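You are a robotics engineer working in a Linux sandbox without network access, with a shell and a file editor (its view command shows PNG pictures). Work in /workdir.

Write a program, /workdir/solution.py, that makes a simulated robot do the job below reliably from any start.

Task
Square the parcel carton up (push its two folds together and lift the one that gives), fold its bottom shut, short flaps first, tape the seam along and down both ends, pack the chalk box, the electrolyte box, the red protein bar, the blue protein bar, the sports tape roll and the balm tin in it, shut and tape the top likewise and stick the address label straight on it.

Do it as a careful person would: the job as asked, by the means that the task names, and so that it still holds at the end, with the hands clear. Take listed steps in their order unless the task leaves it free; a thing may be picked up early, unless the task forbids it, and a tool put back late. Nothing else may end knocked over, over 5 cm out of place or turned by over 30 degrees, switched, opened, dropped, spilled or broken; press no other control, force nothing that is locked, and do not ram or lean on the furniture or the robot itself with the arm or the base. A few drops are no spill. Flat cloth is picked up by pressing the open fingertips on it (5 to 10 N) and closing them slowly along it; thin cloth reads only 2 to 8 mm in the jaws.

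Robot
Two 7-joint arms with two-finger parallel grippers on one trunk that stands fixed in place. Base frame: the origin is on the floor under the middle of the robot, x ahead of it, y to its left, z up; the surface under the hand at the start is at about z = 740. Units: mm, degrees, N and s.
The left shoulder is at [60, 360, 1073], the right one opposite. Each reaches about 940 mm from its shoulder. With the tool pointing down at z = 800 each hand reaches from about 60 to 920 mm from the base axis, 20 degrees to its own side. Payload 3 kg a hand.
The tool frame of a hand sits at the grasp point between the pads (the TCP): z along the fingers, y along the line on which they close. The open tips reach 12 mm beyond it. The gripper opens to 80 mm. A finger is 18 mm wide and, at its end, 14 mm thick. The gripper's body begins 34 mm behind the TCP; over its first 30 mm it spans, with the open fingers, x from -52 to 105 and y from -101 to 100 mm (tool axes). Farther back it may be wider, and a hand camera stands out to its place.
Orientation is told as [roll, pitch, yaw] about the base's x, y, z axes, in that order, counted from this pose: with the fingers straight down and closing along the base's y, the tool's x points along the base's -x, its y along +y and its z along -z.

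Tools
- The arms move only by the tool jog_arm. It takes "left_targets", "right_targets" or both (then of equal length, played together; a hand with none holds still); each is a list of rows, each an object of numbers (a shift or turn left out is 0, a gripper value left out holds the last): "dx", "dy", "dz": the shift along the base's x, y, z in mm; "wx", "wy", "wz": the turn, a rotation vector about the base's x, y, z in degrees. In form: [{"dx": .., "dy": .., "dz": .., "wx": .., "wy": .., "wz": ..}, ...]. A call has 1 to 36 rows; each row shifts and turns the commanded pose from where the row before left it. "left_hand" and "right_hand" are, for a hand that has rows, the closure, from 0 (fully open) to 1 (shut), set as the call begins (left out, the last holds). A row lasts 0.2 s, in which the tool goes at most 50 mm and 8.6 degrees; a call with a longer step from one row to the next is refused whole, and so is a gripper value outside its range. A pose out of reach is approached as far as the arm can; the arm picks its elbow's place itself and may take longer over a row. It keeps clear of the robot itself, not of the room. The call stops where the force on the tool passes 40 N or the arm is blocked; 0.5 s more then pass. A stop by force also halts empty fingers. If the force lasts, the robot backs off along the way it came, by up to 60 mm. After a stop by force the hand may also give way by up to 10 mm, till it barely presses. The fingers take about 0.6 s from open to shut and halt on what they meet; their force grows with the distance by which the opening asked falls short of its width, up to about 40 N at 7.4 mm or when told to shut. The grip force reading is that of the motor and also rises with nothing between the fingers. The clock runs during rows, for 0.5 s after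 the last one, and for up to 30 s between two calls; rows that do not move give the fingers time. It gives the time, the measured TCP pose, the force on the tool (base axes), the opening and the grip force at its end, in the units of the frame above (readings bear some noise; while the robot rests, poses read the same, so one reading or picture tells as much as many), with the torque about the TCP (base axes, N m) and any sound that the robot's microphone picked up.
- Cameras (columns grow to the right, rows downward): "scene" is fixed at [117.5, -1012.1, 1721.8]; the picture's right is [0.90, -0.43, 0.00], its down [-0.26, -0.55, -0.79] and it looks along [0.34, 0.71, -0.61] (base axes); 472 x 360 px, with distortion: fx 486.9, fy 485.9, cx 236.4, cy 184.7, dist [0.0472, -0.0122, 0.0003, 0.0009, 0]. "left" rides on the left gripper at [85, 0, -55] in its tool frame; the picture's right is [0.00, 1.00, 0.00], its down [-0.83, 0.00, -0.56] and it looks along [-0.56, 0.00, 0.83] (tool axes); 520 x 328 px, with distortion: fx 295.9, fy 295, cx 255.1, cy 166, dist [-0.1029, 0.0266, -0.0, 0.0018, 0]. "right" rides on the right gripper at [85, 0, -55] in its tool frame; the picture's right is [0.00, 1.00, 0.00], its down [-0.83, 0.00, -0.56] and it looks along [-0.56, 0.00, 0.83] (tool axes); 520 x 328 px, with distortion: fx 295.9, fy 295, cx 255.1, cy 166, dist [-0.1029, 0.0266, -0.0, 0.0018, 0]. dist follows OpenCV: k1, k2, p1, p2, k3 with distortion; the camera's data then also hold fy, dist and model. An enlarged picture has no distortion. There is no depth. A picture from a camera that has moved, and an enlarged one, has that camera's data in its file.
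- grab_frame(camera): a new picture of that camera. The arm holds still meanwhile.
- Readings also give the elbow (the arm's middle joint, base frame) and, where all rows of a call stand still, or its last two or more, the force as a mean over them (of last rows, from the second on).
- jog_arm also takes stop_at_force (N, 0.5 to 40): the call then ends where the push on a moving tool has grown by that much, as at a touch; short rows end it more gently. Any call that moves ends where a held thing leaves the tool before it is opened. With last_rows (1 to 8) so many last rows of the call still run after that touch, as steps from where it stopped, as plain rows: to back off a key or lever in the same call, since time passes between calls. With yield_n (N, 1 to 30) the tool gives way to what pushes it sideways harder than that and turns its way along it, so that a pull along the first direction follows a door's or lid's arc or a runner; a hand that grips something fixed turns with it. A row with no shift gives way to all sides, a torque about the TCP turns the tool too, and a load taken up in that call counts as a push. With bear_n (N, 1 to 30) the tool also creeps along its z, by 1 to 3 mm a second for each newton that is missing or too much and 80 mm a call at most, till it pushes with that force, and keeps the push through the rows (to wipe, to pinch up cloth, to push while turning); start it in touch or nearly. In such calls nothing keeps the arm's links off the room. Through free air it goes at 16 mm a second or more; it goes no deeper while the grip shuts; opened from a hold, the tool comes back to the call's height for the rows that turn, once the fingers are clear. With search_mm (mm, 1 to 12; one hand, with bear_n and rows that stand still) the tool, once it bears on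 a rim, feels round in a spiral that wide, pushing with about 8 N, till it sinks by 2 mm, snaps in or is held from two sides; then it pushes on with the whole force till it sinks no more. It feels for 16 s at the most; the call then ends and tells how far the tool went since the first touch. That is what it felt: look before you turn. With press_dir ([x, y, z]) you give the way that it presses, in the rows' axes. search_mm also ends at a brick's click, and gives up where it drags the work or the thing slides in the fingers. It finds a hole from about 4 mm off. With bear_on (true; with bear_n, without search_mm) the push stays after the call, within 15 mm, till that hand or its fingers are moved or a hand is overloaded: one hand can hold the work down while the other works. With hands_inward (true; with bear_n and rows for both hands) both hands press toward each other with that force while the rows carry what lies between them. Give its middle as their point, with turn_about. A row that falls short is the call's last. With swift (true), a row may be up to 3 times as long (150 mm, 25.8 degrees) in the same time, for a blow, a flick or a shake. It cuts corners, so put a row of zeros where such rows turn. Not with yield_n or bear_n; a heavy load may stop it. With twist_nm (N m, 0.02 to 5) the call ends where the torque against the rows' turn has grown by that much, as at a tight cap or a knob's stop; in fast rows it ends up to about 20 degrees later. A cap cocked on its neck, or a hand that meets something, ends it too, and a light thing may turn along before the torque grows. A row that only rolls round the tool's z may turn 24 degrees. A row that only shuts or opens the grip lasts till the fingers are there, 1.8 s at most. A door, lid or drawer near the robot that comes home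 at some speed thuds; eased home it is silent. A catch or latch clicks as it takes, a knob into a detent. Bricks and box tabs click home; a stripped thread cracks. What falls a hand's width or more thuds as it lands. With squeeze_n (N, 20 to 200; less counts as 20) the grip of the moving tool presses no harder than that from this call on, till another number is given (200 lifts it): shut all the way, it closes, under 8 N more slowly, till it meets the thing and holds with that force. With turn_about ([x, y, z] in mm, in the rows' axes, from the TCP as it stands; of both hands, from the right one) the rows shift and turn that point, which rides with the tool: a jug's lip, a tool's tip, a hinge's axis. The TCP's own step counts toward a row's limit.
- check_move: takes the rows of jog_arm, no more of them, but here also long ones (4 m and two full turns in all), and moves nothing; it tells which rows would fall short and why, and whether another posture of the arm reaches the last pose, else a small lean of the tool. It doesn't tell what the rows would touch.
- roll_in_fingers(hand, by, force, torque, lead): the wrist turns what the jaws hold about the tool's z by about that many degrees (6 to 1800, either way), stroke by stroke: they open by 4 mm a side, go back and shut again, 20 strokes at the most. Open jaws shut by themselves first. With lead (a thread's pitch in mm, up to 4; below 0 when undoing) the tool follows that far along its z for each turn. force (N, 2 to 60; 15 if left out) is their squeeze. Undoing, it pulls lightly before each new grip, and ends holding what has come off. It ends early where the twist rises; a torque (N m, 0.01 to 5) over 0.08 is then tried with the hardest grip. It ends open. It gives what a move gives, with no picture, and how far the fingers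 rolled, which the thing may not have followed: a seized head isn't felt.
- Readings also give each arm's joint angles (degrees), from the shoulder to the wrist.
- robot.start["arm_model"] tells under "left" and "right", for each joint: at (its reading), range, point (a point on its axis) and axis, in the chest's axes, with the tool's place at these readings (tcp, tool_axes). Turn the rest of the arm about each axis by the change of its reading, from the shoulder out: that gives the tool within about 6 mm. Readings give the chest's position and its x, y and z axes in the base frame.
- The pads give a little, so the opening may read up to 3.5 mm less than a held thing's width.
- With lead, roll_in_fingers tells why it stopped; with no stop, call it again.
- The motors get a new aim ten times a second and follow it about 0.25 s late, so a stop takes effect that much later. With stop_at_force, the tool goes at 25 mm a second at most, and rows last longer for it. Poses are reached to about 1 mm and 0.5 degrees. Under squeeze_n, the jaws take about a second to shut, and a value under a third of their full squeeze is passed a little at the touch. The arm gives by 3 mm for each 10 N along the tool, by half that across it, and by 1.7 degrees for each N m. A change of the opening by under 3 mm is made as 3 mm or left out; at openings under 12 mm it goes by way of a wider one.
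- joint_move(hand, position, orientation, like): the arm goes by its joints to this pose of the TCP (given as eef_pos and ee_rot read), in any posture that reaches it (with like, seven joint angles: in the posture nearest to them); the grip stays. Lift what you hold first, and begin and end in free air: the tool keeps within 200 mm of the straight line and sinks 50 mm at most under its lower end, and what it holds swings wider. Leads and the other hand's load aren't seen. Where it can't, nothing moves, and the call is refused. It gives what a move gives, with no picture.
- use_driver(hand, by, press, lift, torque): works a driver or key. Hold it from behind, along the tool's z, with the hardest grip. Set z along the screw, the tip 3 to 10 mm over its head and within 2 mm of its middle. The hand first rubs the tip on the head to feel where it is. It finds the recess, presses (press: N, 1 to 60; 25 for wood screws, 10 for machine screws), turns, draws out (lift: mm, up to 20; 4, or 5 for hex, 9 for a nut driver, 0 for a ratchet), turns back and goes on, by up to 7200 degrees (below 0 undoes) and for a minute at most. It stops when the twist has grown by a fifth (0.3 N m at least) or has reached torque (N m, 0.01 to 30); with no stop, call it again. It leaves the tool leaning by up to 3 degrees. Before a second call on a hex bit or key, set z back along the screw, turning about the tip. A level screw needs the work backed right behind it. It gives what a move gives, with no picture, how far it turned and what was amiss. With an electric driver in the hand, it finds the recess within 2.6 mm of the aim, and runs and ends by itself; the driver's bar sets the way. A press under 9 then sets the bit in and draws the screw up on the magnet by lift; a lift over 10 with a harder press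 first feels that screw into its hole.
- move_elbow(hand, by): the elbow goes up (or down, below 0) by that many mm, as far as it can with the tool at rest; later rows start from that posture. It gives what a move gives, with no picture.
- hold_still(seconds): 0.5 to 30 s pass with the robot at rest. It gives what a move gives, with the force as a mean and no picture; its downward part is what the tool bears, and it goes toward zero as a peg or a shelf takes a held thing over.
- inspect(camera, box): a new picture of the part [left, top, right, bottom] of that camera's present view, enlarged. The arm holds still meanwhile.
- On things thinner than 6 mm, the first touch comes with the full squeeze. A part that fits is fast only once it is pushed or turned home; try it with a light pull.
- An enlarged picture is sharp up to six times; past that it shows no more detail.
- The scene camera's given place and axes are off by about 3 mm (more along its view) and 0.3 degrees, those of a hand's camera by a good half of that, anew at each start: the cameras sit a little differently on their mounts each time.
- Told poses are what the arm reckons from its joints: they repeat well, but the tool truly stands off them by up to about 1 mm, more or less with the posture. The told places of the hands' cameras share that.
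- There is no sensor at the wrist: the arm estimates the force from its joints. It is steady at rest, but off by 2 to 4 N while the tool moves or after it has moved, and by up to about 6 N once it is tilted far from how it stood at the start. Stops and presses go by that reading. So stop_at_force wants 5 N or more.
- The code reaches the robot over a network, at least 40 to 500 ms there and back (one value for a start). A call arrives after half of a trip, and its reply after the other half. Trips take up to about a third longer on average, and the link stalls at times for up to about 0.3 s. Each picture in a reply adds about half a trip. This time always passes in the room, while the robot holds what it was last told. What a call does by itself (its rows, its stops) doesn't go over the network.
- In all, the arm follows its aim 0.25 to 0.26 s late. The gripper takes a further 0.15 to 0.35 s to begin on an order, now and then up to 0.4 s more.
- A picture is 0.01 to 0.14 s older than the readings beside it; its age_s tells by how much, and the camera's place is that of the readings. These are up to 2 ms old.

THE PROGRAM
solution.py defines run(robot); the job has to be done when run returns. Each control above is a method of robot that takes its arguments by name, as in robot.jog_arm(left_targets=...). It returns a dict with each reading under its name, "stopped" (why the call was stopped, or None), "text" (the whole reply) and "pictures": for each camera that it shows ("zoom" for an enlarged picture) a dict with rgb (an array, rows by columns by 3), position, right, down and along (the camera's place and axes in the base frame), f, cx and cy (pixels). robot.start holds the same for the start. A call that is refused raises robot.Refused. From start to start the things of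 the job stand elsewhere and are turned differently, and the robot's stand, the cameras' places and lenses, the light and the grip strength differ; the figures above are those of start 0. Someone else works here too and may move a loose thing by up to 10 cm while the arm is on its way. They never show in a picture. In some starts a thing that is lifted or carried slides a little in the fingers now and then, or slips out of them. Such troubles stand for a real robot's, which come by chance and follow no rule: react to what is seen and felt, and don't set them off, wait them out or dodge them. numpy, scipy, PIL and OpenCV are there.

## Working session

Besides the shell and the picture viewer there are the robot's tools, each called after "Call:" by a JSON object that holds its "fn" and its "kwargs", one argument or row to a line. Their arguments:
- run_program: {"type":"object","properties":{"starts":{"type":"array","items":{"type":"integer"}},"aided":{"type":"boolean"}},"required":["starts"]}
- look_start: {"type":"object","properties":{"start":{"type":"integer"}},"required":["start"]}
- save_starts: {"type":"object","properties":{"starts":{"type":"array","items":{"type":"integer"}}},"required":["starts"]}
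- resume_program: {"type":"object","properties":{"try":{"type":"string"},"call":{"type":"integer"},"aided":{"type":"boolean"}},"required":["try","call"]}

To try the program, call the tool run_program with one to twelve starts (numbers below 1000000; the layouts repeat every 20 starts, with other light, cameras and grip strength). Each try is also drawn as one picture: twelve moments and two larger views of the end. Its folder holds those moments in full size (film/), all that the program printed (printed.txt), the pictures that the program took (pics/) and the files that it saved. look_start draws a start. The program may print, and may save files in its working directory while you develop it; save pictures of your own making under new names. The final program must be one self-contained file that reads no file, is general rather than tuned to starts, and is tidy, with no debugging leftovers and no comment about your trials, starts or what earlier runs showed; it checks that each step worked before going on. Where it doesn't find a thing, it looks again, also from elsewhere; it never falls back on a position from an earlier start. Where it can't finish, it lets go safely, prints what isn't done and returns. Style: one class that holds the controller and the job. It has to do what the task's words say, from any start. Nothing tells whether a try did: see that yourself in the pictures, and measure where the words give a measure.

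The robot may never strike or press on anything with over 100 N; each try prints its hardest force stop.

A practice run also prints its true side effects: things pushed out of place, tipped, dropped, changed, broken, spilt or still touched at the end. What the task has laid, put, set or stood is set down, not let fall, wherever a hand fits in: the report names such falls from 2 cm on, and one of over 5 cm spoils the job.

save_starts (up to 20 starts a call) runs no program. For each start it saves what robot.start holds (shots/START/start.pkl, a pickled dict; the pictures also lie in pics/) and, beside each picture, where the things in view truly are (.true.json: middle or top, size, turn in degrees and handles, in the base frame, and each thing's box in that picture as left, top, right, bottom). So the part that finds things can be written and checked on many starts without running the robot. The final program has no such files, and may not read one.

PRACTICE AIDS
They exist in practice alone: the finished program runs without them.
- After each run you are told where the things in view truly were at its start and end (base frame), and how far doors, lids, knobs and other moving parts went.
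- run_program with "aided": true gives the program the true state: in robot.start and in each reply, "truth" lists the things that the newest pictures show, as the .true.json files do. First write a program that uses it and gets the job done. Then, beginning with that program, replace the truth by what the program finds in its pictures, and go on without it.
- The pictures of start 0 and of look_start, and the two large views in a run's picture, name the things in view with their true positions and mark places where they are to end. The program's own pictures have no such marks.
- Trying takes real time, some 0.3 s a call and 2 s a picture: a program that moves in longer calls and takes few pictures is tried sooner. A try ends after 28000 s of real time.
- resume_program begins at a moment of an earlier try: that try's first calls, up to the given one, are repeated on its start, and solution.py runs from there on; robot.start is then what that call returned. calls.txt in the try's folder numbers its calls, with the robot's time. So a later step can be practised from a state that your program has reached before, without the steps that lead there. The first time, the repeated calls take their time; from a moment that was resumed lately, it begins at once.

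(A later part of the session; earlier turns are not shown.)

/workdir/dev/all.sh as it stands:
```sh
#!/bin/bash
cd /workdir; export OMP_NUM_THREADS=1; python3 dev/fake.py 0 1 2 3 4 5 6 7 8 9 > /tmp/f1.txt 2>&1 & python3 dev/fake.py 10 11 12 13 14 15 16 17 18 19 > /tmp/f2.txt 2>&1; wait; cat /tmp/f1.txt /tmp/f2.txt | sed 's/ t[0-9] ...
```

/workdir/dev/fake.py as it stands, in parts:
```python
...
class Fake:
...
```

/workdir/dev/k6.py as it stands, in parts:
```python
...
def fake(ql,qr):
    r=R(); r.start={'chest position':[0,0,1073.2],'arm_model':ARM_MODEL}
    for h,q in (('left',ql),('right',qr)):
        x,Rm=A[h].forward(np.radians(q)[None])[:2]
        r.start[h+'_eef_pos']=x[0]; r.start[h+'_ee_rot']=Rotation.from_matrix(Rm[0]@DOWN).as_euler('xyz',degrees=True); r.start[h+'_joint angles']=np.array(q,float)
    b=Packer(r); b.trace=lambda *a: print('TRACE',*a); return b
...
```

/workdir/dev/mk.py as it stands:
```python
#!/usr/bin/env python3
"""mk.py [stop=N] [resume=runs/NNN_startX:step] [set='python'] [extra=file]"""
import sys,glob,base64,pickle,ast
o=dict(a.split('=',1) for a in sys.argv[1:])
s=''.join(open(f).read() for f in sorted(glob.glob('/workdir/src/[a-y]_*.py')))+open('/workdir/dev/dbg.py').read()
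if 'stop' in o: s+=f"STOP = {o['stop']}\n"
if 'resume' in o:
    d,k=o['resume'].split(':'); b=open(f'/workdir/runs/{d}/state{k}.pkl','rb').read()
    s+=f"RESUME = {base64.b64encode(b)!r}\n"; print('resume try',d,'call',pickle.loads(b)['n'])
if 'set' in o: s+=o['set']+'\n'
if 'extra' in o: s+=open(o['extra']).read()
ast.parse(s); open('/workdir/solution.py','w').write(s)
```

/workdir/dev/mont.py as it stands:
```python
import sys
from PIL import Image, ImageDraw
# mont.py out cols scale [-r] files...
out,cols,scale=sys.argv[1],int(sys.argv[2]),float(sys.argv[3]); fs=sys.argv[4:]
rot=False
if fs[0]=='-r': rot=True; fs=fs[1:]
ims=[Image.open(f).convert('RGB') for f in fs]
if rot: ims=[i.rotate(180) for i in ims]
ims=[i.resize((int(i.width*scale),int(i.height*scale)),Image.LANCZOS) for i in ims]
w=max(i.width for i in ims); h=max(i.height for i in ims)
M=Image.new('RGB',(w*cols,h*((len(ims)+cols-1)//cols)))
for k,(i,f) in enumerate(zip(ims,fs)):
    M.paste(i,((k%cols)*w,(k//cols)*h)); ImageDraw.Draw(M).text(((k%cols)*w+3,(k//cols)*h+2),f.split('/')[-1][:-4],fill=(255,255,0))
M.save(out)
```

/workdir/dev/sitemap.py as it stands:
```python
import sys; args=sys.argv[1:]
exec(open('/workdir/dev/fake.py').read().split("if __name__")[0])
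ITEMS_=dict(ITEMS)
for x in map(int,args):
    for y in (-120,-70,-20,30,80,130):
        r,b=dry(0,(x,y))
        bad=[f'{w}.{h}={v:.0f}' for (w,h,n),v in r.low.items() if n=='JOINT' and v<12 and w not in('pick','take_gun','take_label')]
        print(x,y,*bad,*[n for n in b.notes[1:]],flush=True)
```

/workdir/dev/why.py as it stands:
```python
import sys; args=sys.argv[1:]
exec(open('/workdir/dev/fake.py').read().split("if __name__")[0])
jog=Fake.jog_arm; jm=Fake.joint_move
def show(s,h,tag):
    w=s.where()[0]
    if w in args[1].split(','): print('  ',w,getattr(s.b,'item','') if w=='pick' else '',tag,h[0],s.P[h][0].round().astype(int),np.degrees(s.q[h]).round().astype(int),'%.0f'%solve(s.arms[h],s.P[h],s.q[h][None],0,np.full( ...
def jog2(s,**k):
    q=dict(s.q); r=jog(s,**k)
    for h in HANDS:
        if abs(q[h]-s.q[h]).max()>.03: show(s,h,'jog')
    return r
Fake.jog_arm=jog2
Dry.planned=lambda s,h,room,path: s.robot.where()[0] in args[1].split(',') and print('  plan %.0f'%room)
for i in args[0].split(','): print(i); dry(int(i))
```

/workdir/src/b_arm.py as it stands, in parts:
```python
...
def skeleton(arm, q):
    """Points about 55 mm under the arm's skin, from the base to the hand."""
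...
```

Call:
{"fn": "run_program", "kwargs": {
  "starts": [20,28,37,22,34,24],
  "aided": true
}}

```text
start 20: the program ran to its end; ended at 62 s after 48 calls; force stops 1, the hardest at 40 N; side effects: none; picture: runs/081_start20/film.png
truly, at the start (base frame, mm): parcel carton middle [511.0, 104.0, 742.0], turned -73.0 degrees; chalk box middle [691.0, 191.0, 757.0], turned -91.0 degrees; parcel carton inside top [469.0, 90.0, 828.0], turned -73.0 degrees; electrolyte box middle [543.0, 334.0, 753.0], turned 51.0 degrees; red protein bar middle [706.0, 300.0, 749.0], turned -167.0 degrees; blue protein bar middle [786.0, 417.0, 749.0], turned -5.0 degrees; sports tape roll middle [580.0, 469.0, 752.0], turned 17.0 degrees; balm tin middle [642.0, 392.0, 751.0], turned 94.0 degrees; address label middle [665.0, -468.0, 815.0], turned -75.0 degrees; parcel carton back bottom flap middle [472.0, -86.0, 752.0], turned to 0.0 degrees (shut 90.0, open 0.0); parcel carton right bottom flap middle [486.0, -119.0, 745.0], turned to -0.0 degrees (shut 90.0, open 0.0); parcel carton front bottom flap middle [422.0, 76.0, 742.0], turned to 0.0 degrees (shut 90.0, open 0.0); parcel carton back wall middle [562.0, -59.0, 752.0], turned to 178.0 degrees (shut 90.0, open 0.0); parcel carton left bottom flap middle [415.0, 110.0, 749.0], turned to 0.0 degrees (shut 90.0, open 0.0); parcel carton right wall middle [572.0, -92.0, 745.0], turned to 2.0 degrees (shut 90.0, open 0.0); parcel carton left wall middle [501.0, 137.0, 749.0], turned to 2.0 degrees (shut 90.0, open 0.0)
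truly, at the end (base frame, mm): parcel carton middle [506.0, 123.0, 742.0], turned -73.0 degrees; chalk box middle [691.0, 191.0, 757.0], turned -91.0 degrees; parcel carton inside top [463.0, 110.0, 828.0], turned -73.0 degrees; electrolyte box middle [543.0, 334.0, 753.0], turned 51.0 degrees; red protein bar middle [706.0, 300.0, 749.0], turned -167.0 degrees; blue protein bar middle [786.0, 417.0, 749.0], turned -5.0 degrees; sports tape roll middle [580.0, 469.0, 752.0], turned 17.0 degrees; balm tin middle [642.0, 392.0, 751.0], turned 94.0 degrees; address label middle [665.0, -468.0, 815.0], turned -75.0 degrees
truly, parts that move: parcel carton back bottom flap turns from 90 (shut) to 0 (open) degrees: 0 at the start, 0 to 0 on the way, 0 at the end; parcel carton right bottom flap turns from 90 (shut) to 0 (open) degrees: -0 at the start, -0 to -0 on the way, -0 at the end; parcel carton front bottom flap turns from 90 (shut) to 0 (open) degrees: 0 at the start, 0 to 0 on the way, 0 at the end; parcel carton back wall turns from 90 (shut) to 0 (open) degrees: 178 at the start, 178 to 178 on the way, 178 at the end; parcel carton left bottom flap turns from 90 (shut) to 0 (open) degrees: 0 at the start, 0 to 0 on the way, 0 at the end; parcel carton right wall turns from 90 (shut) to 0 (open) degrees: 2 at the start, 2 to 2 on the way, 2 at the end; parcel carton left wall turns from 90 (shut) to 0 (open) degrees: 2 at the start, 2 to 2 on the way, 2 at the end; parcel carton back top flap turns from 90 (shut) to 0 (open) degrees: 0 at the start, 0 to 0 on the way, 0 at the end
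Could not open the carton: stopped in row 4 (left hand): the force on the tool passed its limit at 40 N (the readings are from after the stop); the commanded pose is now the measured one. Not done: open the carton, square it, fold the bottom shut, tape the bottom, turn the carton over, pack the chalk box, pack the electrolyte box, pack the red protein bar, pack the blue protein bar, pack the sports tape roll, pack the balm tin, fold the top shut, tape the top, stick the label on.

start 28: the program ran to its end; ended at 347 s after 155 calls; force stops 0; side effects: none; picture: runs/081_start28/film.png
truly, at the start (base frame, mm): parcel carton middle [661.0, 30.0, 742.0], turned -117.0 degrees; chalk box middle [561.0, 460.0, 757.0], turned -175.0 degrees; parcel carton inside top [621.0, 51.0, 828.0], turned -117.0 degrees; electrolyte box middle [722.0, 310.0, 753.0], turned 175.0 degrees; red protein bar middle [549.0, 341.0, 749.0], turned 23.0 degrees; blue protein bar middle [822.0, 171.0, 749.0], turned -81.0 degrees; sports tape roll middle [732.0, 475.0, 752.0], turned 108.0 degrees; balm tin middle [500.0, 251.0, 751.0], turned -15.0 degrees; address label middle [794.0, -465.0, 815.0], turned -93.0 degrees; parcel carton back bottom flap middle [500.0, -78.0, 752.0], turned to 0.0 degrees (shut 90.0, open 0.0); parcel carton right bottom flap middle [488.0, -112.0, 745.0], turned to -0.0 degrees (shut 90.0, open 0.0); parcel carton back wall middle [584.0, -121.0, 752.0], turned to 178.0 degrees (shut 90.0, open 0.0); parcel carton right wall middle [568.0, -152.0, 745.0], turned to 2.0 degrees (shut 90.0, open 0.0); parcel carton front bottom flap middle [577.0, 73.0, 742.0], turned to 0.0 degrees (shut 90.0, open 0.0); parcel carton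 back top flap middle [668.0, -163.0, 752.0], turned to 0.0 degrees (shut 90.0, open 0.0); parcel carton right top flap middle [648.0, -193.0, 745.0], turned to -0.0 degrees (shut 90.0, open 0.0)
truly, at the end (base frame, mm): parcel carton middle [492.0, -298.0, 742.0], turned -117.0 degrees; chalk box middle [561.0, 460.0, 757.0], turned -175.0 degrees; parcel carton inside top [452.0, -278.0, 828.0], turned -117.0 degrees; electrolyte box middle [722.0, 310.0, 753.0], turned 175.0 degrees; red protein bar middle [549.0, 341.0, 749.0], turned 23.0 degrees; blue protein bar middle [822.0, 171.0, 749.0], turned -81.0 degrees; sports tape roll middle [732.0, 475.0, 752.0], turned 108.0 degrees; balm tin middle [500.0, 251.0, 751.0], turned -15.0 degrees; address label middle [794.0, -465.0, 815.0], turned -93.0 degrees; parcel carton back wall middle [427.0, -426.0, 837.0], turned to 147.3 degrees (shut 90.0, open 0.0); parcel carton back bottom flap middle [343.0, -383.0, 837.0], turned to 0.0 degrees (shut 90.0, open 0.0); parcel carton back top flap middle [510.0, -468.0, 838.0], turned to -0.7 degrees (shut 90.0, open 0.0); parcel carton left wall middle [514.0, -254.0, 791.0], turned to 32.7 degrees (shut 90.0, open 0.0)
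truly, parts that move: parcel carton back bottom flap turns from 90 (shut) to 0 (open) degrees: 0 at the start, 0 to 0 on the way, 0 at the end; parcel carton right bottom flap turns from 90 (shut) to 0 (open) degrees: -0 at the start, -0 to -0 on the way, -0 at the end; parcel carton back wall turns from 90 (shut) to 0 (open) degrees: 178 at the start, 92.5 to 178 on the way, 147.3 at the end; parcel carton right wall turns from 90 (shut) to 0 (open) degrees: 2 at the start, 2 to 87.5 on the way, 32.7 at the end; parcel carton front bottom flap turns from 90 (shut) to 0 (open) degrees: 0 at the start, 0 to 0.1 on the way, 0.1 at the end; parcel carton back top flap turns from 90 (shut) to 0 (open) degrees: 0 at the start, -0.7 to 0 on the way, -0.7 at the end; parcel carton right top flap turns from 90 (shut) to 0 (open) degrees: -0 at the start, -0 to 2.8 on the way, 1.2 at the end; parcel carton left wall turns from 90 (shut) to 0 (open) degrees: 2 at the start, 2 to 87.5 on the way, 32.7 at the end
Could not open the carton: it does not stay open. Not done: open the carton, square it, fold the bottom shut, tape the bottom, turn the carton over, pack the chalk box, pack the electrolyte box, pack the red protein bar, pack the blue protein bar, pack the sports tape roll, pack the balm tin, fold the top shut, tape the top, stick the label on.

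start 37: the program ran to its end; ended at 467 s after 261 calls; force stops 0; side effects: none; picture: runs/081_start37/film.png
truly, at the start (base frame, mm): parcel carton middle [537.0, 99.0, 742.0], turned -93.0 degrees; chalk box middle [700.0, 521.0, 757.0], turned 96.0 degrees; parcel carton inside top [492.0, 101.0, 828.0], turned -93.0 degrees; electrolyte box middle [640.0, 416.0, 753.0], turned 168.0 degrees; red protein bar middle [500.0, 343.0, 749.0], turned -165.0 degrees; blue protein bar middle [442.0, 434.0, 749.0], turned -62.0 degrees; sports tape roll middle [656.0, 266.0, 752.0], turned -57.0 degrees; balm tin middle [532.0, 481.0, 751.0], turned 86.0 degrees; address label middle [645.0, -462.0, 815.0], turned -73.0 degrees; parcel carton back wall middle [527.0, -71.0, 752.0], turned to 178.0 degrees (shut 90.0, open 0.0); parcel carton back bottom flap middle [433.0, -65.0, 752.0], turned to 0.0 degrees (shut 90.0, open 0.0); parcel carton right bottom flap middle [435.0, -101.0, 745.0], turned to -0.0 degrees (shut 90.0, open 0.0); parcel carton right wall middle [525.0, -106.0, 745.0], turned to 2.0 degrees (shut 90.0, open 0.0); parcel carton back top flap middle [620.0, -76.0, 752.0], turned to 0.0 degrees (shut 90.0, open 0.0); parcel carton front bottom flap middle [443.0, 104.0, 742.0], turned to 0.0 degrees (shut 90.0, open 0.0); parcel carton left bottom flap middle [449.0, 139.0, 749.0], turned to 0.0 degrees (shut 90.0, open 0.0)
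truly, at the end (base frame, mm): parcel carton middle [459.0, -21.0, 876.0], turned -65.0 degrees; chalk box middle [700.0, 521.0, 757.0], turned 96.0 degrees; parcel carton inside top [538.0, 15.0, 921.0], turned -65.0 degrees; electrolyte box middle [640.0, 416.0, 753.0], turned 168.0 degrees; red protein bar middle [500.0, 343.0, 749.0], turned -165.0 degrees; blue protein bar middle [442.0, 434.0, 749.0], turned -62.0 degrees; balm tin middle [532.0, 481.0, 751.0], turned 86.0 degrees; address label middle [645.0, -462.0, 815.0], turned -73.0 degrees; parcel carton right bottom flap middle [570.0, -56.0, 923.0], turned to 90.0 degrees (shut 90.0, open 0.0); parcel carton left wall middle [487.0, 126.0, 876.0], turned to 89.9 degrees (shut 90.0, open 0.0); parcel carton front bottom flap middle [498.0, -3.0, 927.0], turned to 90.2 degrees (shut 90.0, open 0.0); parcel carton right wall middle [588.0, -95.0, 876.0], turned to 89.9 degrees (shut 90.0, open 0.0); parcel carton back bottom flap middle [577.0, 33.0, 927.0], turned to 90.3 degrees (shut 90.0, open 0.0)
truly, parts that move: parcel carton back wall turns from 90 (shut) to 0 (open) degrees: 178 at the start, 46.6 to 178 on the way, 90.1 at the end; parcel carton back bottom flap turns from 90 (shut) to 0 (open) degrees: 0 at the start, -2.3 to 90.3 on the way, 90.3 at the end; parcel carton right bottom flap turns from 90 (shut) to 0 (open) degrees: -0 at the start, -0.7 to 120.2 on the way, 90 at the end; parcel carton right wall turns from 90 (shut) to 0 (open) degrees: 2 at the start, 2 to 133.4 on the way, 89.9 at the end; parcel carton back top flap turns from 90 (shut) to 0 (open) degrees: 0 at the start, -0.3 to 2 on the way, 1.5 at the end; parcel carton front bottom flap turns from 90 (shut) to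 0 (open) degrees: 0 at the start, -1.2 to 90.3 on the way, 90.2 at the end; parcel carton left bottom flap turns from 90 (shut) to 0 (open) degrees: 0 at the start, -0.9 to 120.2 on the way, 90 at the end; parcel carton left wall turns from 90 (shut) to 0 (open) degrees: 2 at the start, 2 to 133.4 on the way, 89.9 at the end
Could not tape the bottom: right hand out of reach, approached as far as the arm can: row 1 (row 1: the arm would meet the other arm; short by 6.0 mm and 0.0 degrees). Not done: tape the bottom, turn the carton over, pack the chalk box, pack the electrolyte box, pack the red protein bar, pack the blue protein bar, pack the sports tape roll, pack the balm tin, fold the top shut, tape the top, stick the label on.

start 22: the program ran to its end; ended at 547 s after 264 calls; force stops 1, the hardest at 46 N; side effects: none; picture: runs/081_start22/film.png
truly, at the start (base frame, mm): parcel carton middle [638.0, 65.0, 742.0], turned -90.0 degrees; chalk box middle [781.0, 230.0, 757.0], turned -137.0 degrees; parcel carton inside top [593.0, 65.0, 828.0], turned -90.0 degrees; electrolyte box middle [664.0, 394.0, 753.0], turned -116.0 degrees; red protein bar middle [500.0, 233.0, 749.0], turned -135.0 degrees; blue protein bar middle [462.0, 345.0, 749.0], turned 85.0 degrees; sports tape roll middle [777.0, 352.0, 752.0], turned -139.0 degrees; balm tin middle [608.0, 276.0, 751.0], turned 174.0 degrees; address label middle [713.0, -465.0, 815.0], turned -90.0 degrees; parcel carton back bottom flap middle [544.0, -105.0, 752.0], turned to 0.0 degrees (shut 90.0, open 0.0); parcel carton right bottom flap middle [548.0, -140.0, 745.0], turned to -0.0 degrees (shut 90.0, open 0.0); parcel carton back wall middle [638.0, -105.0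, 752.0], turned to 178.0 degrees (shut 90.0, open 0.0); parcel carton right wall middle [638.0, -140.0, 745.0], turned to 2.0 degrees (shut 90.0, open 0.0); parcel carton front bottom flap middle [544.0, 65.0, 742.0], turned to 0.0 degrees (shut 90.0, open 0.0); parcel carton left bottom flap middle [548.0, 100.0, 749.0], turned to 0.0 degrees (shut 90.0, open 0.0); parcel carton back top flap middle [732.0, -105.0, 752.0], turned to 0.0 degrees (shut 90.0, open 0.0)
truly, at the end (base frame, mm): parcel carton middle [503.0, -49.0, 876.0], turned -65.0 degrees; chalk box middle [782.0, 240.0, 757.0], turned -140.0 degrees; parcel carton inside top [581.0, -12.0, 921.0], turned -65.0 degrees; electrolyte box middle [664.0, 394.0, 753.0], turned -116.0 degrees; red protein bar middle [500.0, 233.0, 749.0], turned -135.0 degrees; blue protein bar middle [462.0, 345.0, 749.0], turned 85.0 degrees; sports tape roll middle [777.0, 352.0, 752.0], turned -139.0 degrees; address label middle [713.0, -465.0, 815.0], turned -90.0 degrees; parcel carton left bottom flap middle [547.0, 59.0, 923.0], turned to 90.0 degrees (shut 90.0, open 0.0); parcel carton right bottom flap middle [615.0, -83.0, 923.0], turned to 90.0 degrees (shut 90.0, open 0.0); parcel carton left wall middle [529.0, 98.0, 876.0], turned to 89.9 degrees (shut 90.0, open 0.0); parcel carton front bottom flap middle [542.0, -30.0, 927.0], turned to 90.2 degrees (shut 90.0, open 0.0); parcel carton right wall middle [634.0, -122.0, 876.0], turned to 89.9 degrees (shut 90.0, open 0.0); parcel carton back bottom flap middle [620.0, 7.0, 927.0], turned to 90.2 degrees (shut 90.0, open 0.0)
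truly, parts that move: parcel carton back bottom flap turns from 90 (shut) to 0 (open) degrees: 0 at the start, -2 to 90.3 on the way, 90.2 at the end; parcel carton right bottom flap turns from 90 (shut) to 0 (open) degrees: -0 at the start, -0.1 to 120.1 on the way, 90 at the end; parcel carton back wall turns from 90 (shut) to 0 (open) degrees: 178 at the start, 47.3 to 178 on the way, 90.1 at the end; parcel carton right wall turns from 90 (shut) to 0 (open) degrees: 2 at the start, 2 to 132.7 on the way, 89.9 at the end; parcel carton front bottom flap turns from 90 (shut) to 0 (open) degrees: 0 at the start, -1.5 to 90.3 on the way, 90.2 at the end; parcel carton left bottom flap turns from 90 (shut) to 0 (open) degrees: 0 at the start, -0.5 to 119.7 on the way, 90 at the end; parcel carton back top flap turns from 90 (shut) to 0 (open) degrees: 0 at the start, 0 to 1.5 on the way, 1.2 at the end; parcel carton left wall turns from 90 (shut) to 0 (open) degrees: 2 at the start, 2 to 132.7 on the way, 89.9 at the end
Could not tape the bottom: stopped (right hand): the force on the tool passed its limit at 46 N (the readings are from after the stop); the commanded pose is now the measured one. Not done: tape the bottom, turn the carton over, pack the chalk box, pack the electrolyte box, pack the red protein bar, pack the blue protein bar, pack the sports tape roll, pack the balm tin, fold the top shut, tape the top, stick the label on.

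start 34: the program crashed; ended at 14 s after 10 calls; force stops 0; side effects: none; picture: runs/081_start34/film.png
truly, at the start (base frame, mm): parcel carton middle [491.0, 128.0, 742.0], turned -75.0 degrees; chalk box middle [382.0, 434.0, 757.0], turned 142.0 degrees; parcel carton inside top [448.0, 116.0, 828.0], turned -75.0 degrees; electrolyte box middle [708.0, 189.0, 753.0], turned -12.0 degrees; red protein bar middle [738.0, 461.0, 749.0], turned 39.0 degrees; blue protein bar middle [533.0, 369.0, 749.0], turned -64.0 degrees; sports tape roll middle [433.0, 574.0, 752.0], turned 76.0 degrees; balm tin middle [542.0, 520.0, 751.0], turned 114.0 degrees; address label middle [562.0, -397.0, 815.0], turned -70.0 degrees; parcel carton back top flap middle [627.0, -11.0, 752.0], turned to 0.0 degrees (shut 90.0, open 0.0); parcel carton back wall middle [536.0, -36.0, 752.0], turned to 178.0 degrees (shut 90.0, open 0.0); parcel carton right wall middle [546.0, -70.0, 745.0], turned to 2.0 degrees (shut 90.0, open 0.0); red tape gun middle [613.0, -200.0, 769.0], turned -5.0 degrees; parcel carton back bottom flap middle [446.0, -61.0, 752.0], turned to 0.0 degrees (shut 90.0, open 0.0); parcel carton front top flap middle [581.0, 153.0, 742.0], turned to 0.0 degrees (shut 90.0, open 0.0); parcel carton left top flap middle [568.0, 186.0, 749.0], turned to 0.0 degrees (shut 90.0, open 0.0)
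truly, at the end (base frame, mm): chalk box middle [382.0, 434.0, 757.0], turned 142.0 degrees; parcel carton inside top [448.0, 116.0, 828.0], turned -75.0 degrees; electrolyte box middle [708.0, 189.0, 753.0], turned -12.0 degrees; red protein bar middle [738.0, 461.0, 749.0], turned 39.0 degrees; blue protein bar middle [533.0, 369.0, 749.0], turned -64.0 degrees; balm tin middle [542.0, 520.0, 751.0], turned 114.0 degrees; address label middle [562.0, -397.0, 815.0], turned -70.0 degrees; label feeder middle [586.0, -388.0, 777.0], turned -70.0 degrees; green shaker cup middle [663.0, -678.0, 817.0], turned -90.0 degrees; blue shaker cup middle [753.0, -633.0, 817.0], turned -90.0 degrees
truly, parts that move: parcel carton back top flap turns from 90 (shut) to 0 (open) degrees: 0 at the start, 0 to 0 on the way, 0 at the end; parcel carton back wall turns from 90 (shut) to 0 (open) degrees: 178 at the start, 178 to 178 on the way, 178 at the end; parcel carton right wall turns from 90 (shut) to 0 (open) degrees: 2 at the start, 2 to 2 on the way, 2 at the end; parcel carton back bottom flap turns from 90 (shut) to 0 (open) degrees: 0 at the start, 0 to 0 on the way, 0 at the end; parcel carton front top flap turns from 90 (shut) to 0 (open) degrees: 0 at the start, 0 to 0 on the way, 0 at the end; parcel carton left top flap turns from 90 (shut) to 0 (open) degrees: 0 at the start, 0 to 0 on the way, 0 at the end
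Traceback (most recent call last):
  File "solution.py", line 1411, in run
    try: b.run()
         ~~~~~^^
  File "solution.py", line 519, in run
    step()
    ~~~~^^
  File "solution.py", line 769, in survey
    self.find(name, "left" if name in ITEMS else "right")
    ~~~~~~~~~^^^^^^^^^^^^^^^^^^^^^^^^^^^^^^^^^^^^^^^^^^^^
  File "solution.py", line 733, in find
    spots = [self.place(name)[0]] * (name in self.poses)
             ~~~~~~~~~~^^^^^^
  File "solution.py", line 706, in place
    x, y, yaw = self.poses[name][:3]
                ~~~~~~~~~~^^^^^^
KeyError: 'chalk box'

start 24: the program ran to its end; ended at 515 s after 252 calls; force stops 0; side effects: parcel gun is still touched; picture: runs/081_start24/film.png
truly, at the start (base frame, mm): parcel carton middle [488.0, 65.0, 742.0], turned -90.0 degrees; chalk box middle [519.0, 475.0, 757.0], turned 150.0 degrees; parcel carton inside top [443.0, 65.0, 828.0], turned -90.0 degrees; electrolyte box middle [626.0, 402.0, 753.0], turned -99.0 degrees; red protein bar middle [570.0, 239.0, 749.0], turned -102.0 degrees; blue protein bar middle [410.0, 431.0, 749.0], turned -109.0 degrees; sports tape roll middle [677.0, 268.0, 752.0], turned -38.0 degrees; balm tin middle [513.0, 369.0, 751.0], turned -104.0 degrees; address label middle [563.0, -465.0, 815.0], turned -90.0 degrees; parcel carton back top flap middle [582.0, -105.0, 752.0], turned to 0.0 degrees (shut 90.0, open 0.0); parcel carton back wall middle [488.0, -105.0, 752.0], turned to 178.0 degrees (shut 90.0, open 0.0); parcel carton front top flap middle [582.0, 65.0, 742.0], turned to 0.0 degrees (shut 90.0, open 0.0); parcel carton left top flap middle [578.0, 100.0, 749.0], turned to 0.0 degrees (shut 90.0, open 0.0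); parcel carton left wall middle [488.0, 100.0, 749.0], turned to 2.0 degrees (shut 90.0, open 0.0); parcel carton right wall middle [488.0, -140.0, 745.0], turned to 2.0 degrees (shut 90.0, open 0.0); parcel carton back bottom flap middle [394.0, -105.0, 752.0], turned to 0.0 degrees (shut 90.0, open 0.0)
truly, at the end (base frame, mm): parcel carton middle [412.0, -30.0, 876.0], turned -65.0 degrees; chalk box middle [519.0, 475.0, 757.0], turned 150.0 degrees; parcel carton inside top [491.0, 6.0, 921.0], turned -65.0 degrees; electrolyte box middle [626.0, 402.0, 753.0], turned -99.0 degrees; balm tin middle [513.0, 369.0, 751.0], turned -104.0 degrees; address label middle [563.0, -465.0, 815.0], turned -90.0 degrees; red tape gun middle [507.0, 142.0, 1383.0], turned -49.0 degrees; parcel carton back bottom flap middle [530.0, 25.0, 927.0], turned to 90.2 degrees (shut 90.0, open 0.0); parcel carton back wall middle [570.0, 42.0, 876.0], turned to 90.1 degrees (shut 90.0, open 0.0); parcel carton front bottom flap middle [451.0, -12.0, 927.0], turned to 90.3 degrees (shut 90.0, open 0.0); parcel carton left wall middle [440.0, 117.0, 876.0], turned to 89.9 degrees (shut 90.0, open 0.0); parcel carton right bottom flap middle [523.0, -65.0, 923.0], turned to 90.0 degrees (shut 90.0, open 0.0); parcel carton back top flap middle [569.0, 42.0, 783.0], turned to 1.1 degrees (shut 90.0, open 0.0); parcel carton right wall middle [541.0, -104.0, 876.0], turned to 89.9 degrees (shut 90.0, open 0.0); parcel carton front top flap middle [412.0, -30.0, 783.0], turned to 0.5 degrees (shut 90.0, open 0.0); parcel carton right top flap middle [541.0, -105.0, 787.0], turned to 0.0 degrees (shut 90.0, open 0.0)
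truly, parts that move: parcel carton back top flap turns from 90 (shut) to 0 (open) degrees: 0 at the start, -0.1 to 1.1 on the way, 1.1 at the end; parcel carton back wall turns from 90 (shut) to 0 (open) degrees: 178 at the start, 46.7 to 178 on the way, 90.1 at the end; parcel carton front top flap turns from 90 (shut) to 0 (open) degrees: 0 at the start, 0 to 1.1 on the way, 0.5 at the end; parcel carton left top flap turns from 90 (shut) to 0 (open) degrees: 0 at the start, 0 to 0 on the way, 0 at the end; parcel carton left wall turns from 90 (shut) to 0 (open) degrees: 2 at the start, 2 to 133.3 on the way, 89.9 at the end; parcel carton right wall turns from 90 (shut) to 0 (open) degrees: 2 at the start, 2 to 133.3 on the way, 89.9 at the end; parcel carton back bottom flap turns from 90 (shut) to 0 (open) degrees: 0 at the start, -2 to 90.3 on the way, 90.2 at the end; parcel carton left bottom flap turns from 90 (shut) to 0 (open) degrees: 0 at the start, -0.5 to 120.1 on the way, 90 at the end
Could not tape the bottom: right hand out of reach, approached as far as the arm can: row 4 (row 4: the arm would meet the other arm; short by 7.0 mm and 1.0 degrees). Not done: tape the bottom, turn the carton over, pack the chalk box, pack the electrolyte box, pack the red protein bar, pack the blue protein bar, pack the sports tape roll, pack the balm tin, fold the top shut, tape the top, stick the label on.
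The left hand stays where it is: it found no way there; nothing moved
The right hand stays where it is: stopped (left hand): the arm was blocked; the commanded pose is now the measured one
```

```bash
cd /workdir; for d in runs/081*; do echo $d; grep -E "^==|GIVE|STOPPED|FAIL|refused|^end" $d/log.txt | tail -4 | cut -c1-260; done
```

```text
runs/081_start20
== open the carton step 1 #10 t10
   STOPPED #37 jog_arm stopped in row 4 (left hand): the force on the tool passed its limit at 40 N (the readings are from after the stop); the commanded pose is now the mea
GIVE UP run:519 open_up:790 open_tube:849 _move2:1387 move:572 Trouble('stopped in row 4 (left hand): the force on the tool passed its limit at 40 N (the readings are from after the stop); the commanded pose is now the measured one')
end t62 cpu 5
runs/081_start22
== tape the bottom step 4 #191 t423
   STOPPED #244 joint_move stopped (right hand): the force on the tool passed its limit at 46 N (the readings are from after the stop); the commanded pose is now the measured on
GIVE UP run:519 seal:1043 park:674 swing:651 _tj2:1392 turn_joints:668 Trouble('stopped (right hand): the force on the tool passed its limit at 46 N (the readings are from after the stop); the commanded pose is now the measured one')
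end t546 cpu 16
runs/081_start24
   refused joint_move it found no way there; nothing moved
   refused joint_move it found no way there; nothing moved
   STOPPED #252 joint_move stopped (left hand): the arm was blocked; the commanded pose is now the measured one
end t514 cpu 15
runs/081_start28
== find the things step 0 #0 t0
== open the carton step 1 #10 t11
GIVE UP run:519 open_up:796 Trouble('it does not stay open')
end t346 cpu 10
runs/081_start34
== find the things step 0 #0 t0
11   see chalk box q0.67 [313, -443, 82] err -69.1 -876.6 29.9 FAIL
12   see chalk box q0.16 [599, -165, 7] err 216.9 -599.3 -44.8 FAIL
runs/081_start37
== fold the bottom shut step 3 #128 t243
== tape the bottom step 4 #191 t370
GIVE UP run:519 seal:1042 tape:1135 roll:1113 _move2:1387 move:572 Trouble('right hand out of reach, approached as far as the arm can: row 1 (row 1: the arm would meet the other arm; short by 6.0 mm and 0.0 degrees)')
end t467 cpu 15
```

```bash
cd /workdir
cd runs; sed -n '/== open/,$p' 081_start20/log.txt | cut -c1-150 | head -9;  sed -n '/== open/,$p' 081_start28/log.txt | grep -v "see FLAT" | cut -c1-130; for s in 22 24 37; do echo $s; grep -E "open #|back #" 081_start$s/log.txt | cut -c1-130; grep -A1 "back #" 081_start$s/log.txt | grep see; done
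```

```text
== open the carton step 1 #10 t10
14   see FLAT q0.99 [536, 24, -73] err -0.0 0.8 0.2 
15   see FLAT q0.97 [535, 23, -73] err -1.3 0.1 0.0 
16 pressed #28 t35 [511, 104, 742] -73.0 0 kw=178 lw=2 rw=2 L [-3,2,12] o64 m33 R [-4,-1,16] o6 m53
17 slid #30 t37 [508, 119, 742] -72.0 0 kw=178 lw=2 rw=2 L [1,-2,10] o64 m31 R [1,-6,15] o6 m54
18   see FLAT q0.98 [529, 42, -73] err -2.2 0.8 -0.3 
   STOPPED #37 jog_arm stopped in row 4 (left hand): the force on the tool passed its limit at 40 N (the readings are from after the stop); the comman
GIVE UP run:519 open_up:790 open_tube:849 _move2:1387 move:572 Trouble('stopped in row 4 (left hand): the force on the tool passed its limit at 40 N (
19 trouble #38 t47 [506, 123, 742] -73.0 0 kw=178 lw=2 rw=2 L [0,0,0] o64 m25 R [-1,1,-1] o6 m53
== open the carton step 1 #10 t11
16 pressed #28 t40 [661, 31, 743] -117.0 1 kw=178 lw=2 rw=2 L [-2,1,9] o64 m50 R [-5,-2,16] o6 m43
17 slid #30 t43 [668, 43, 743] -117.0 1 kw=178 lw=2 rw=2 L [-2,0,8] o64 m49 R [-4,-6,14] o6 m45
19 open #39 t62 [611, -67, 751] -117.0 4 kw=93 lw=87 rw=87 L [-1,3,0] o64 m42 R [-3,-4,1] o6 m38
20 back #43 t91 [612, -65, 747] -118.0 2 kw=136 lw=44 rw=44 L [-1,2,2] o64 m43 R [-1,-1,2] o6 m24
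21   see LYING q0.99 [577, -130, -117, 34] 148 
22   see LYING q0.99 [578, -129, -117, 34] 32 148 32 
23   see LYING q0.99 [578, -130, -118, 34] 32 32 148 
24 open #70 t136 [566, -155, 750] -117.0 4 kw=94 lw=86 rw=86 L [0,5,1] o64 m44 R [-1,-5,13] o6 m26
25 back #74 t164 [568, -150, 746] -117.0 2 ktf=-1 kw=141 lw=39 rtf=3 rw=39 L [2,11,2] o64 m45 R [-6,-10,10] o6 m15
26   see LYING q0.99 [536, -209, -117, 36] 145 35 
27   see LYING q0.99 [537, -207, -117, 36] 35 145 35 
28   see LYING q0.99 [537, -209, -117, 36] 35 35 145 
29 open #101 t210 [527, -231, 750] -117.0 4 ktf=-1 kw=94 lw=86 rtf=1 rw=86 L [0,8,0] o64 m43 R [0,-5,12] o6 m18
30 back #105 t239 [529, -226, 747] -117.0 3 ktf=-1 kw=141 lw=39 rtf=2 rw=39 L [2,10,2] o64 m44 R [-3,-11,12] o6 m11
31   see LYING q0.99 [496, -285, -117, 35] 146 34 
32   see LYING q0.99 [497, -284, -117, 35] 34 146 34 
33   see LYING q0.99 [497, -285, -117, 35] 34 34 146 
34 open #132 t285 [487, -309, 750] -117.0 4 ktf=-1 kw=94 lw=86 rtf=1 rw=86 L [2,8,2] o64 m39 R [-3,-5,14] o6 m13
35 back #136 t314 [490, -305, 747] -117.0 3 ktf=-1 kw=141 lw=39 rtf=1 rw=39 L [2,9,2] o64 m40 R [-6,-10,11] o6 m10
36   see LYING q0.99 [457, -365, -117, 33] 147 33 
GIVE UP run:519 open_up:796 Trouble('it does not stay open')
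37 trouble #145 t329 [492, -298, 742] -117.0 0 ktf=-1 kw=147 lw=33 L [-1,0,2] o64 m48 R [-2,-1,-1] o6 m48
38 trouble #146 t329 [492, -298, 742] -117.0 0 ktf=-1 kw=147 lw=33 L [-1,0,2] o64 m48 R [-2,-1,-1] o6 m48
left [ 475.  280. 1232.] [ 11. -29.  -4. 126.  11.  76. -65.]
39 trouble #147 t329 [492, -298, 742] -117.0 0 ktf=-1 kw=147 lw=33 L [-1,0,2] o64 m48 R [-2,-1,-1] o6 m48
right [ 476. -322. 1232.] [ 11. -29.  -9. 126.   9.  78. -69.]
end t346 cpu 10
22
19 open #39 t60 [640, -46, 750] -91.0 4 kw=92 lw=88 rw=88 L [-2,1,2] o64 m48 R [2,-2,0] o6 m58
20 back #43 t88 [641, -40, 742] -91.0 0 kw=140 lw=40 rw=40 L [-2,0,4] o64 m50 R [1,0,0] o6 m52
24 open #70 t133 [641, -143, 752] -90.0 4 kw=94 lw=86 rw=86 L [-2,1,2] o64 m47 R [2,-1,-1] o6 m53
25 back #74 t161 [639, -140, 748] -91.0 4 fbf=1 kw=130 lw=50 rw=50 L [-2,0,4] o64 m48 R [2,1,-1] o6 m51
21   see LYING q0.99 [641, -110, -90, 34] 146 
26   see LYING q0.99 [638, -187, -89, 43] 135 
24
19 open #39 t62 [491, -47, 751] -91.0 4 kw=92 lw=88 rw=88 L [0,0,-1] o64 m35 R [0,-3,0] o6 m28
20 back #43 t90 [490, -45, 746] -92.0 2 kw=136 lw=44 rw=44 L [-2,-2,-1] o64 m35 R [0,0,2] o6 m21
24 open #70 t134 [489, -143, 751] -91.0 3 kw=93 lw=87 rw=87 L [-1,-1,0] o64 m33 R [1,-4,0] o6 m23
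25 back #74 t162 [487, -141, 748] -92.0 3 fbf=1 kw=125 lw=55 rw=55 L [0,-1,0] o64 m35 R [0,1,2] o6 m21
21   see LYING q0.99 [489, -114, -91, 36] 145 
26   see LYING q0.99 [483, -183, -91, 45] 136 44 
37
19 open #39 t51 [531, -9, 750] -93.0 3 kw=93 lw=87 rw=87 L [0,2,-1] o64 m42 R [3,-1,2] o6 m37
20 back #43 t78 [530, -8, 742] -94.0 0 kw=138 lw=42 rw=42 L [1,0,1] o64 m43 R [1,2,1] o5 m29
24 open #70 t114 [527, -107, 750] -92.0 3 fbf=1 kw=93 lw=87 rtf=1 rw=87 L [0,0,-1] o64 m42 R [1,-1,2] o6 m30
25 back #74 t141 [527, -102, 745] -92.0 1 fbf=1 kw=128 lw=52 rtf=3 rw=52 L [0,3,1] o64 m42 R [2,2,2] o5 m26
21   see LYING q0.99 [525, -78, -94, 37] 144 
26   see LYING q0.99 [534, -152, -88, 44] 137 43 
```

```bash
cd /workdir/runs; sed -n 849p 081_start20/solution.py; grep -E "^(left|right)" 081_start20/log.txt; for s in 22 24 37; do echo $s; sed -n '/== tape/,$p' 081_start$s/log.txt | cut -c1-200 | sed -E 's/\[[0-9-]+, [0-9-]+, 876\] -6[0-9].0 90//; s/[a-z]+=[-0-9]+ //g' | grep -v -E "trouble|refused"; done
```

```text
        self.move(left=left(first, presses[0]), right=right(first, presses[0], 0), step=3)
left [467. 248. 753.] [ 10.  24.   3. 149. -10.   8. -50.]
right [ 592. -165.  756.] [ 22.  35.  -2. 121.   4.  24. -89.]
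22
== tape the bottom step 4 #191 t423
49   see SHUT189 q0.98 [578, -8, 114] err 0.8 -0.9 -0.6 
50   see tape gun q0.99 [644, -369, 11] err 0.4 0.5 -0.1 
51   see tape gun q0.99 [644, -369, 11] err 0.1 0.1 0.0 
52   see tape gun q0.98 [645, -369, 11] err 0.6 0.0 0.0 
53 gripped #209 t450  L [-4,0,15] o66 m38 R [0,-1,-1] o22 m45
54 seat 0.96 [-0.1  1.1 -0.4] #211 t450  L [-4,0,15] o66 m38 R [0,-1,-1] o22 m45
55 lifted 0.96 [ 3.3  2.  -2.1] #215 t457  L [-4,0,15] o66 m38 R [0,-2,-6] o22 m36
      plan right room -56 [ 679. -232. 1165.]
56 wall #220 t470  L [-4,0,16] o66 m38 R [4,-6,-6] o22 m27 rip
57 up #222 t472 [500, -43, 877] -65.0 90 L [-5,0,16] o66 m38 R [3,-6,-7] o22 m31 rip
58 top #225 t478  L [-5,-1,16] o66 m38 R [2,-4,2] o22 m32 rip rip, rip
59 brace #233 t490  L [-6,2,20] o67 m46 R [1,-3,1] o22 m32
60 end #235 t495  L [-5,2,19] o67 m46 R [0,-1,-1] o22 m45 rip, rip, rip
61 down #238 t500  L [-4,0,20] o67 m45 R [0,1,-6] o22 m40 rip
62 cut #240 t503  L [-5,1,21] o67 m45 R [0,2,-5] o22 m39 snap
   STOPPED #244 joint_move stopped (right hand): the force on the tool passed its limit at 46 N (the readings are from after the stop); the commanded pose is now the measured on
GIVE UP run:519 seal:1043 park:674 swing:651 _tj2:1392 turn_joints:668 Trouble('stopped (right hand): the force on the tool passed its limit at 46 N (the readings are from after the stop); the command
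left [ 609.  145. 1017.] [ -21.   36.   49.   87.   -7.   92. -116.]
right [ 476.  186. 1209.] [ -20.   38.   95.  114. -118.   67.   79.]
      plan left room 1 [ 470.  296. 1232.]
end t546 cpu 16
24
== tape the bottom step 4 #191 t422
49   see SHUT189 q0.99 [491, 4, 114] err 0.6 -1.7 -0.6 
50   see tape gun q0.99 [489, -361, 6] err 0.9 2.9 -2.6 
51   see tape gun q0.97 [489, -362, 9] err 0.9 1.6 0.5 
52   see tape gun q0.99 [488, -363, 9] err 0.5 0.7 0.4 
53 gripped #209 t449  L [-1,0,17] o65 m24 R [1,0,1] o22 m25
54 seat 0.97 [0.6 2.1 0.2] #211 t449  L [-1,0,17] o65 m24 R [1,0,1] o22 m25
55 lifted 0.96 [1.5 1.1 0.3] #215 t456 L [0,-1,16] o65 m24 R [-1,-2,-6] o22 m18
      plan right room -54 [ 589. -222. 1165.]
56 wall #220 t470  L [0,-2,16] o65 m24 R [2,-6,-4] o22 m23
57 up #222 t473  L [0,-2,16] o65 m24 R [1,-5,-6] o22 m30
58 top #225 t479  L [0,-2,16] o65 m24 R [2,-4,4] o22 m25 rip rip, rip
59 brace #233 t491  L [-5,2,21] o66 m58 R [1,-3,3] o22 m24
60 end #235 t496  L [-2,1,21] o66 m58 R [2,-1,1] o22 m48 rip, rip, rip, rip
GIVE UP run:519 seal:1042 tape:1134 roll:1113 _move2:1387 move:572 Trouble('right hand out of reach, approached as far as the arm can: row 4 (row 4: the arm would meet the other arm; short by 7.0 mm a
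left [538.  90. 944.] [ -31.   41.   61.  106.   -7.   75. -123.]
right [ 390.  232. 1083.] [  17.   34.   68.  112. -110.   86.   70.]
   STOPPED #252 joint_move stopped (left hand): the arm was blocked; the commanded pose is now the measured one
end t514 cpu 15
37
== tape the bottom step 4 #191 t370
49   see SHUT189 q0.98 [536, 22, 114] err 1.5 4.1 -0.6 
50   see tape gun q0.98 [607, -318, -4] err 0.5 1.0 0.3 
51   see tape gun q0.99 [606, -318, -4] err 0.4 0.6 0.3 
52   see tape gun q0.98 [606, -319, -4] err 0.3 0.2 0.2 
53 gripped #209 t390  L [1,4,14] o66 m30 R [0,2,5] o22 m43
54 seat 0.97 [0.9 1.1 0.6] #211 t390 L [1,4,14] o66 m30 R [0,2,5] o22 m43
55 lifted 0.97 [1.5 1.  0.6] #215 t394 L [0,4,15] o66 m30 R [1,1,-4] o22 m25
      plan right room -56 [ 635. -204. 1165.]
56 wall #222 t407  L [0,3,14] o66 m30 R [3,-6,-3] o22 m23 rip
57 up #224 t409 [456, -18, 877] -66.0 90 L [-1,4,15] o66 m30 R [2,-4,-5] o22 m30 rip
58 top #227 t414  L [0,2,15] o66 m30 R [-1,0,2] o22 m26 rip rip, rip
59 brace #235 t425  L [-4,3,20] o67 m53 R [1,1,-1] o22 m26
60 end #237 t429  L [-2,2,20] o67 m53 R [0,0,-2] o22 m47 rip, rip
GIVE UP run:519 seal:1042 tape:1135 roll:1113 _move2:1387 move:572 Trouble('right hand out of reach, approached as far as the arm can: row 1 (row 1: the arm would meet the other arm; short by 6.0 mm a
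left [583. 108. 943.] [ -28.   46.   58.   96.  -10.   80. -124.]
right [ 435.  253. 1058.] [  29.   33.   50.  104. -109.   78.   70.]
end t467 cpu 15
```

```bash
cd /workdir; cat > /tmp/a.py <<'EOF'
import sys; sys.argv=sys.argv[:1]
exec(open('/workdir/dev/fake.py').read().split("if __name__")[0])
r=Fake(4)
for ql,qr in (([-31,41,61,106,-7,75,-123],[17,34,68,112,-110,86,70]),([-28,46,58,96,-10,80,-124],[29,33,50,104,-109,78,70]),([-21,36,49,87,-7,92,-116],[-20,38,95,114,-118,67,79])):
    L=skeleton(r.arms['left'],np.radians([ql]))[0]; R=skeleton(r.arms['right'],np.radians([qr]))[0]
    D=np.linalg.norm(L[:,None]-R,axis=2); 
    for k in np.argsort(D.ravel())[:3]: i,j=divmod(k,len(R)); print(round(D[i,j]),i,j,L[i].round(),R[j].round())
    print('L',L[[7,11,15,19]].round().tolist()); print('R',R[[7,11,15,19]].round().tolist())
EOF
python3 /tmp/a.py; cd runs; python3 ../dev/mont.py /tmp/m.png 3 1 081_start20/t020_trouble.png 081_start24/t061_trouble.png 081_start22/t063_trouble.png
```

```text
170 4 15 [ 120.  375. 1126.] [ 152.  210. 1148.]
177 4 16 [ 120.  375. 1126.] [ 193.  214. 1135.]
182 5 16 [ 180.  390. 1179.] [ 193.  214. 1135.]
L [[301.0, 420.0, 1285.0], [601.0, 222.0, 1121.0], [668.0, 147.0, 1140.0], [577.0, 107.0, 1002.0]]
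R [[231.0, -228.0, 1318.0], [198.0, 118.0, 1148.0], [152.0, 210.0, 1148.0], [314.0, 228.0, 1099.0]]
161 4 15 [ 125.  375. 1120.] [ 201.  233. 1126.]
162 5 15 [ 190.  390. 1167.] [ 201.  233. 1126.]
169 9 27 [ 483.  329. 1192.] [ 379.  216. 1122.]
L [[320.0, 419.0, 1261.0], [645.0, 240.0, 1122.0], [713.0, 166.0, 1141.0], [624.0, 124.0, 1002.0]]
R [[219.0, -200.0, 1309.0], [245.0, 141.0, 1128.0], [201.0, 233.0, 1126.0], [364.0, 249.0, 1081.0]]
143 9 23 [ 478.  314. 1259.] [ 395.  208. 1210.]
148 9 22 [ 478.  314. 1259.] [ 401.  196. 1215.]
153 9 21 [ 478.  314. 1259.] [ 406.  185. 1219.]
L [[297.0, 384.0, 1297.0], [659.0, 245.0, 1220.0], [728.0, 170.0, 1229.0], [644.0, 150.0, 1083.0]]
R [[266.0, -347.0, 1326.0], [317.0, 28.0, 1246.0], [263.0, 109.0, 1277.0], [417.0, 161.0, 1229.0]]
```

View /tmp/m.png

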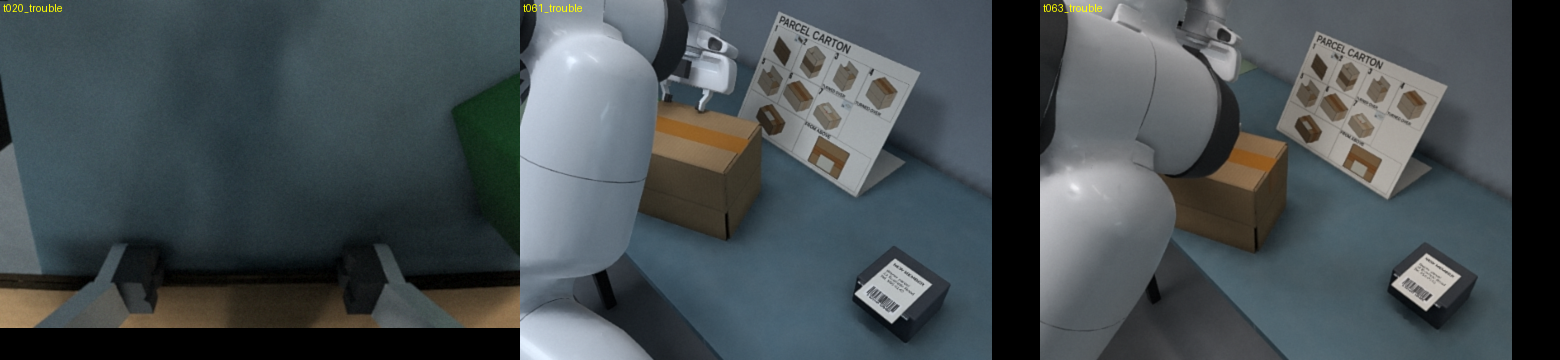

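```bash
cd /workdir/runs; python3 - <<'EOF'
import cv2,numpy as np
a=cv2.imread('081_start24/t061_trouble.png')[90:250,110:270]; b=cv2.imread('081_start22/t063_trouble.png')[110:270,120:280]
cv2.imwrite('/tmp/m.png',cv2.resize(np.hstack([a,b]),None,fx=3,fy=3,interpolation=cv2.INTER_CUBIC).astype(float).__mul__(2).clip(0,255).astype(np.uint8))
EOF
```

```text
(no output)
```

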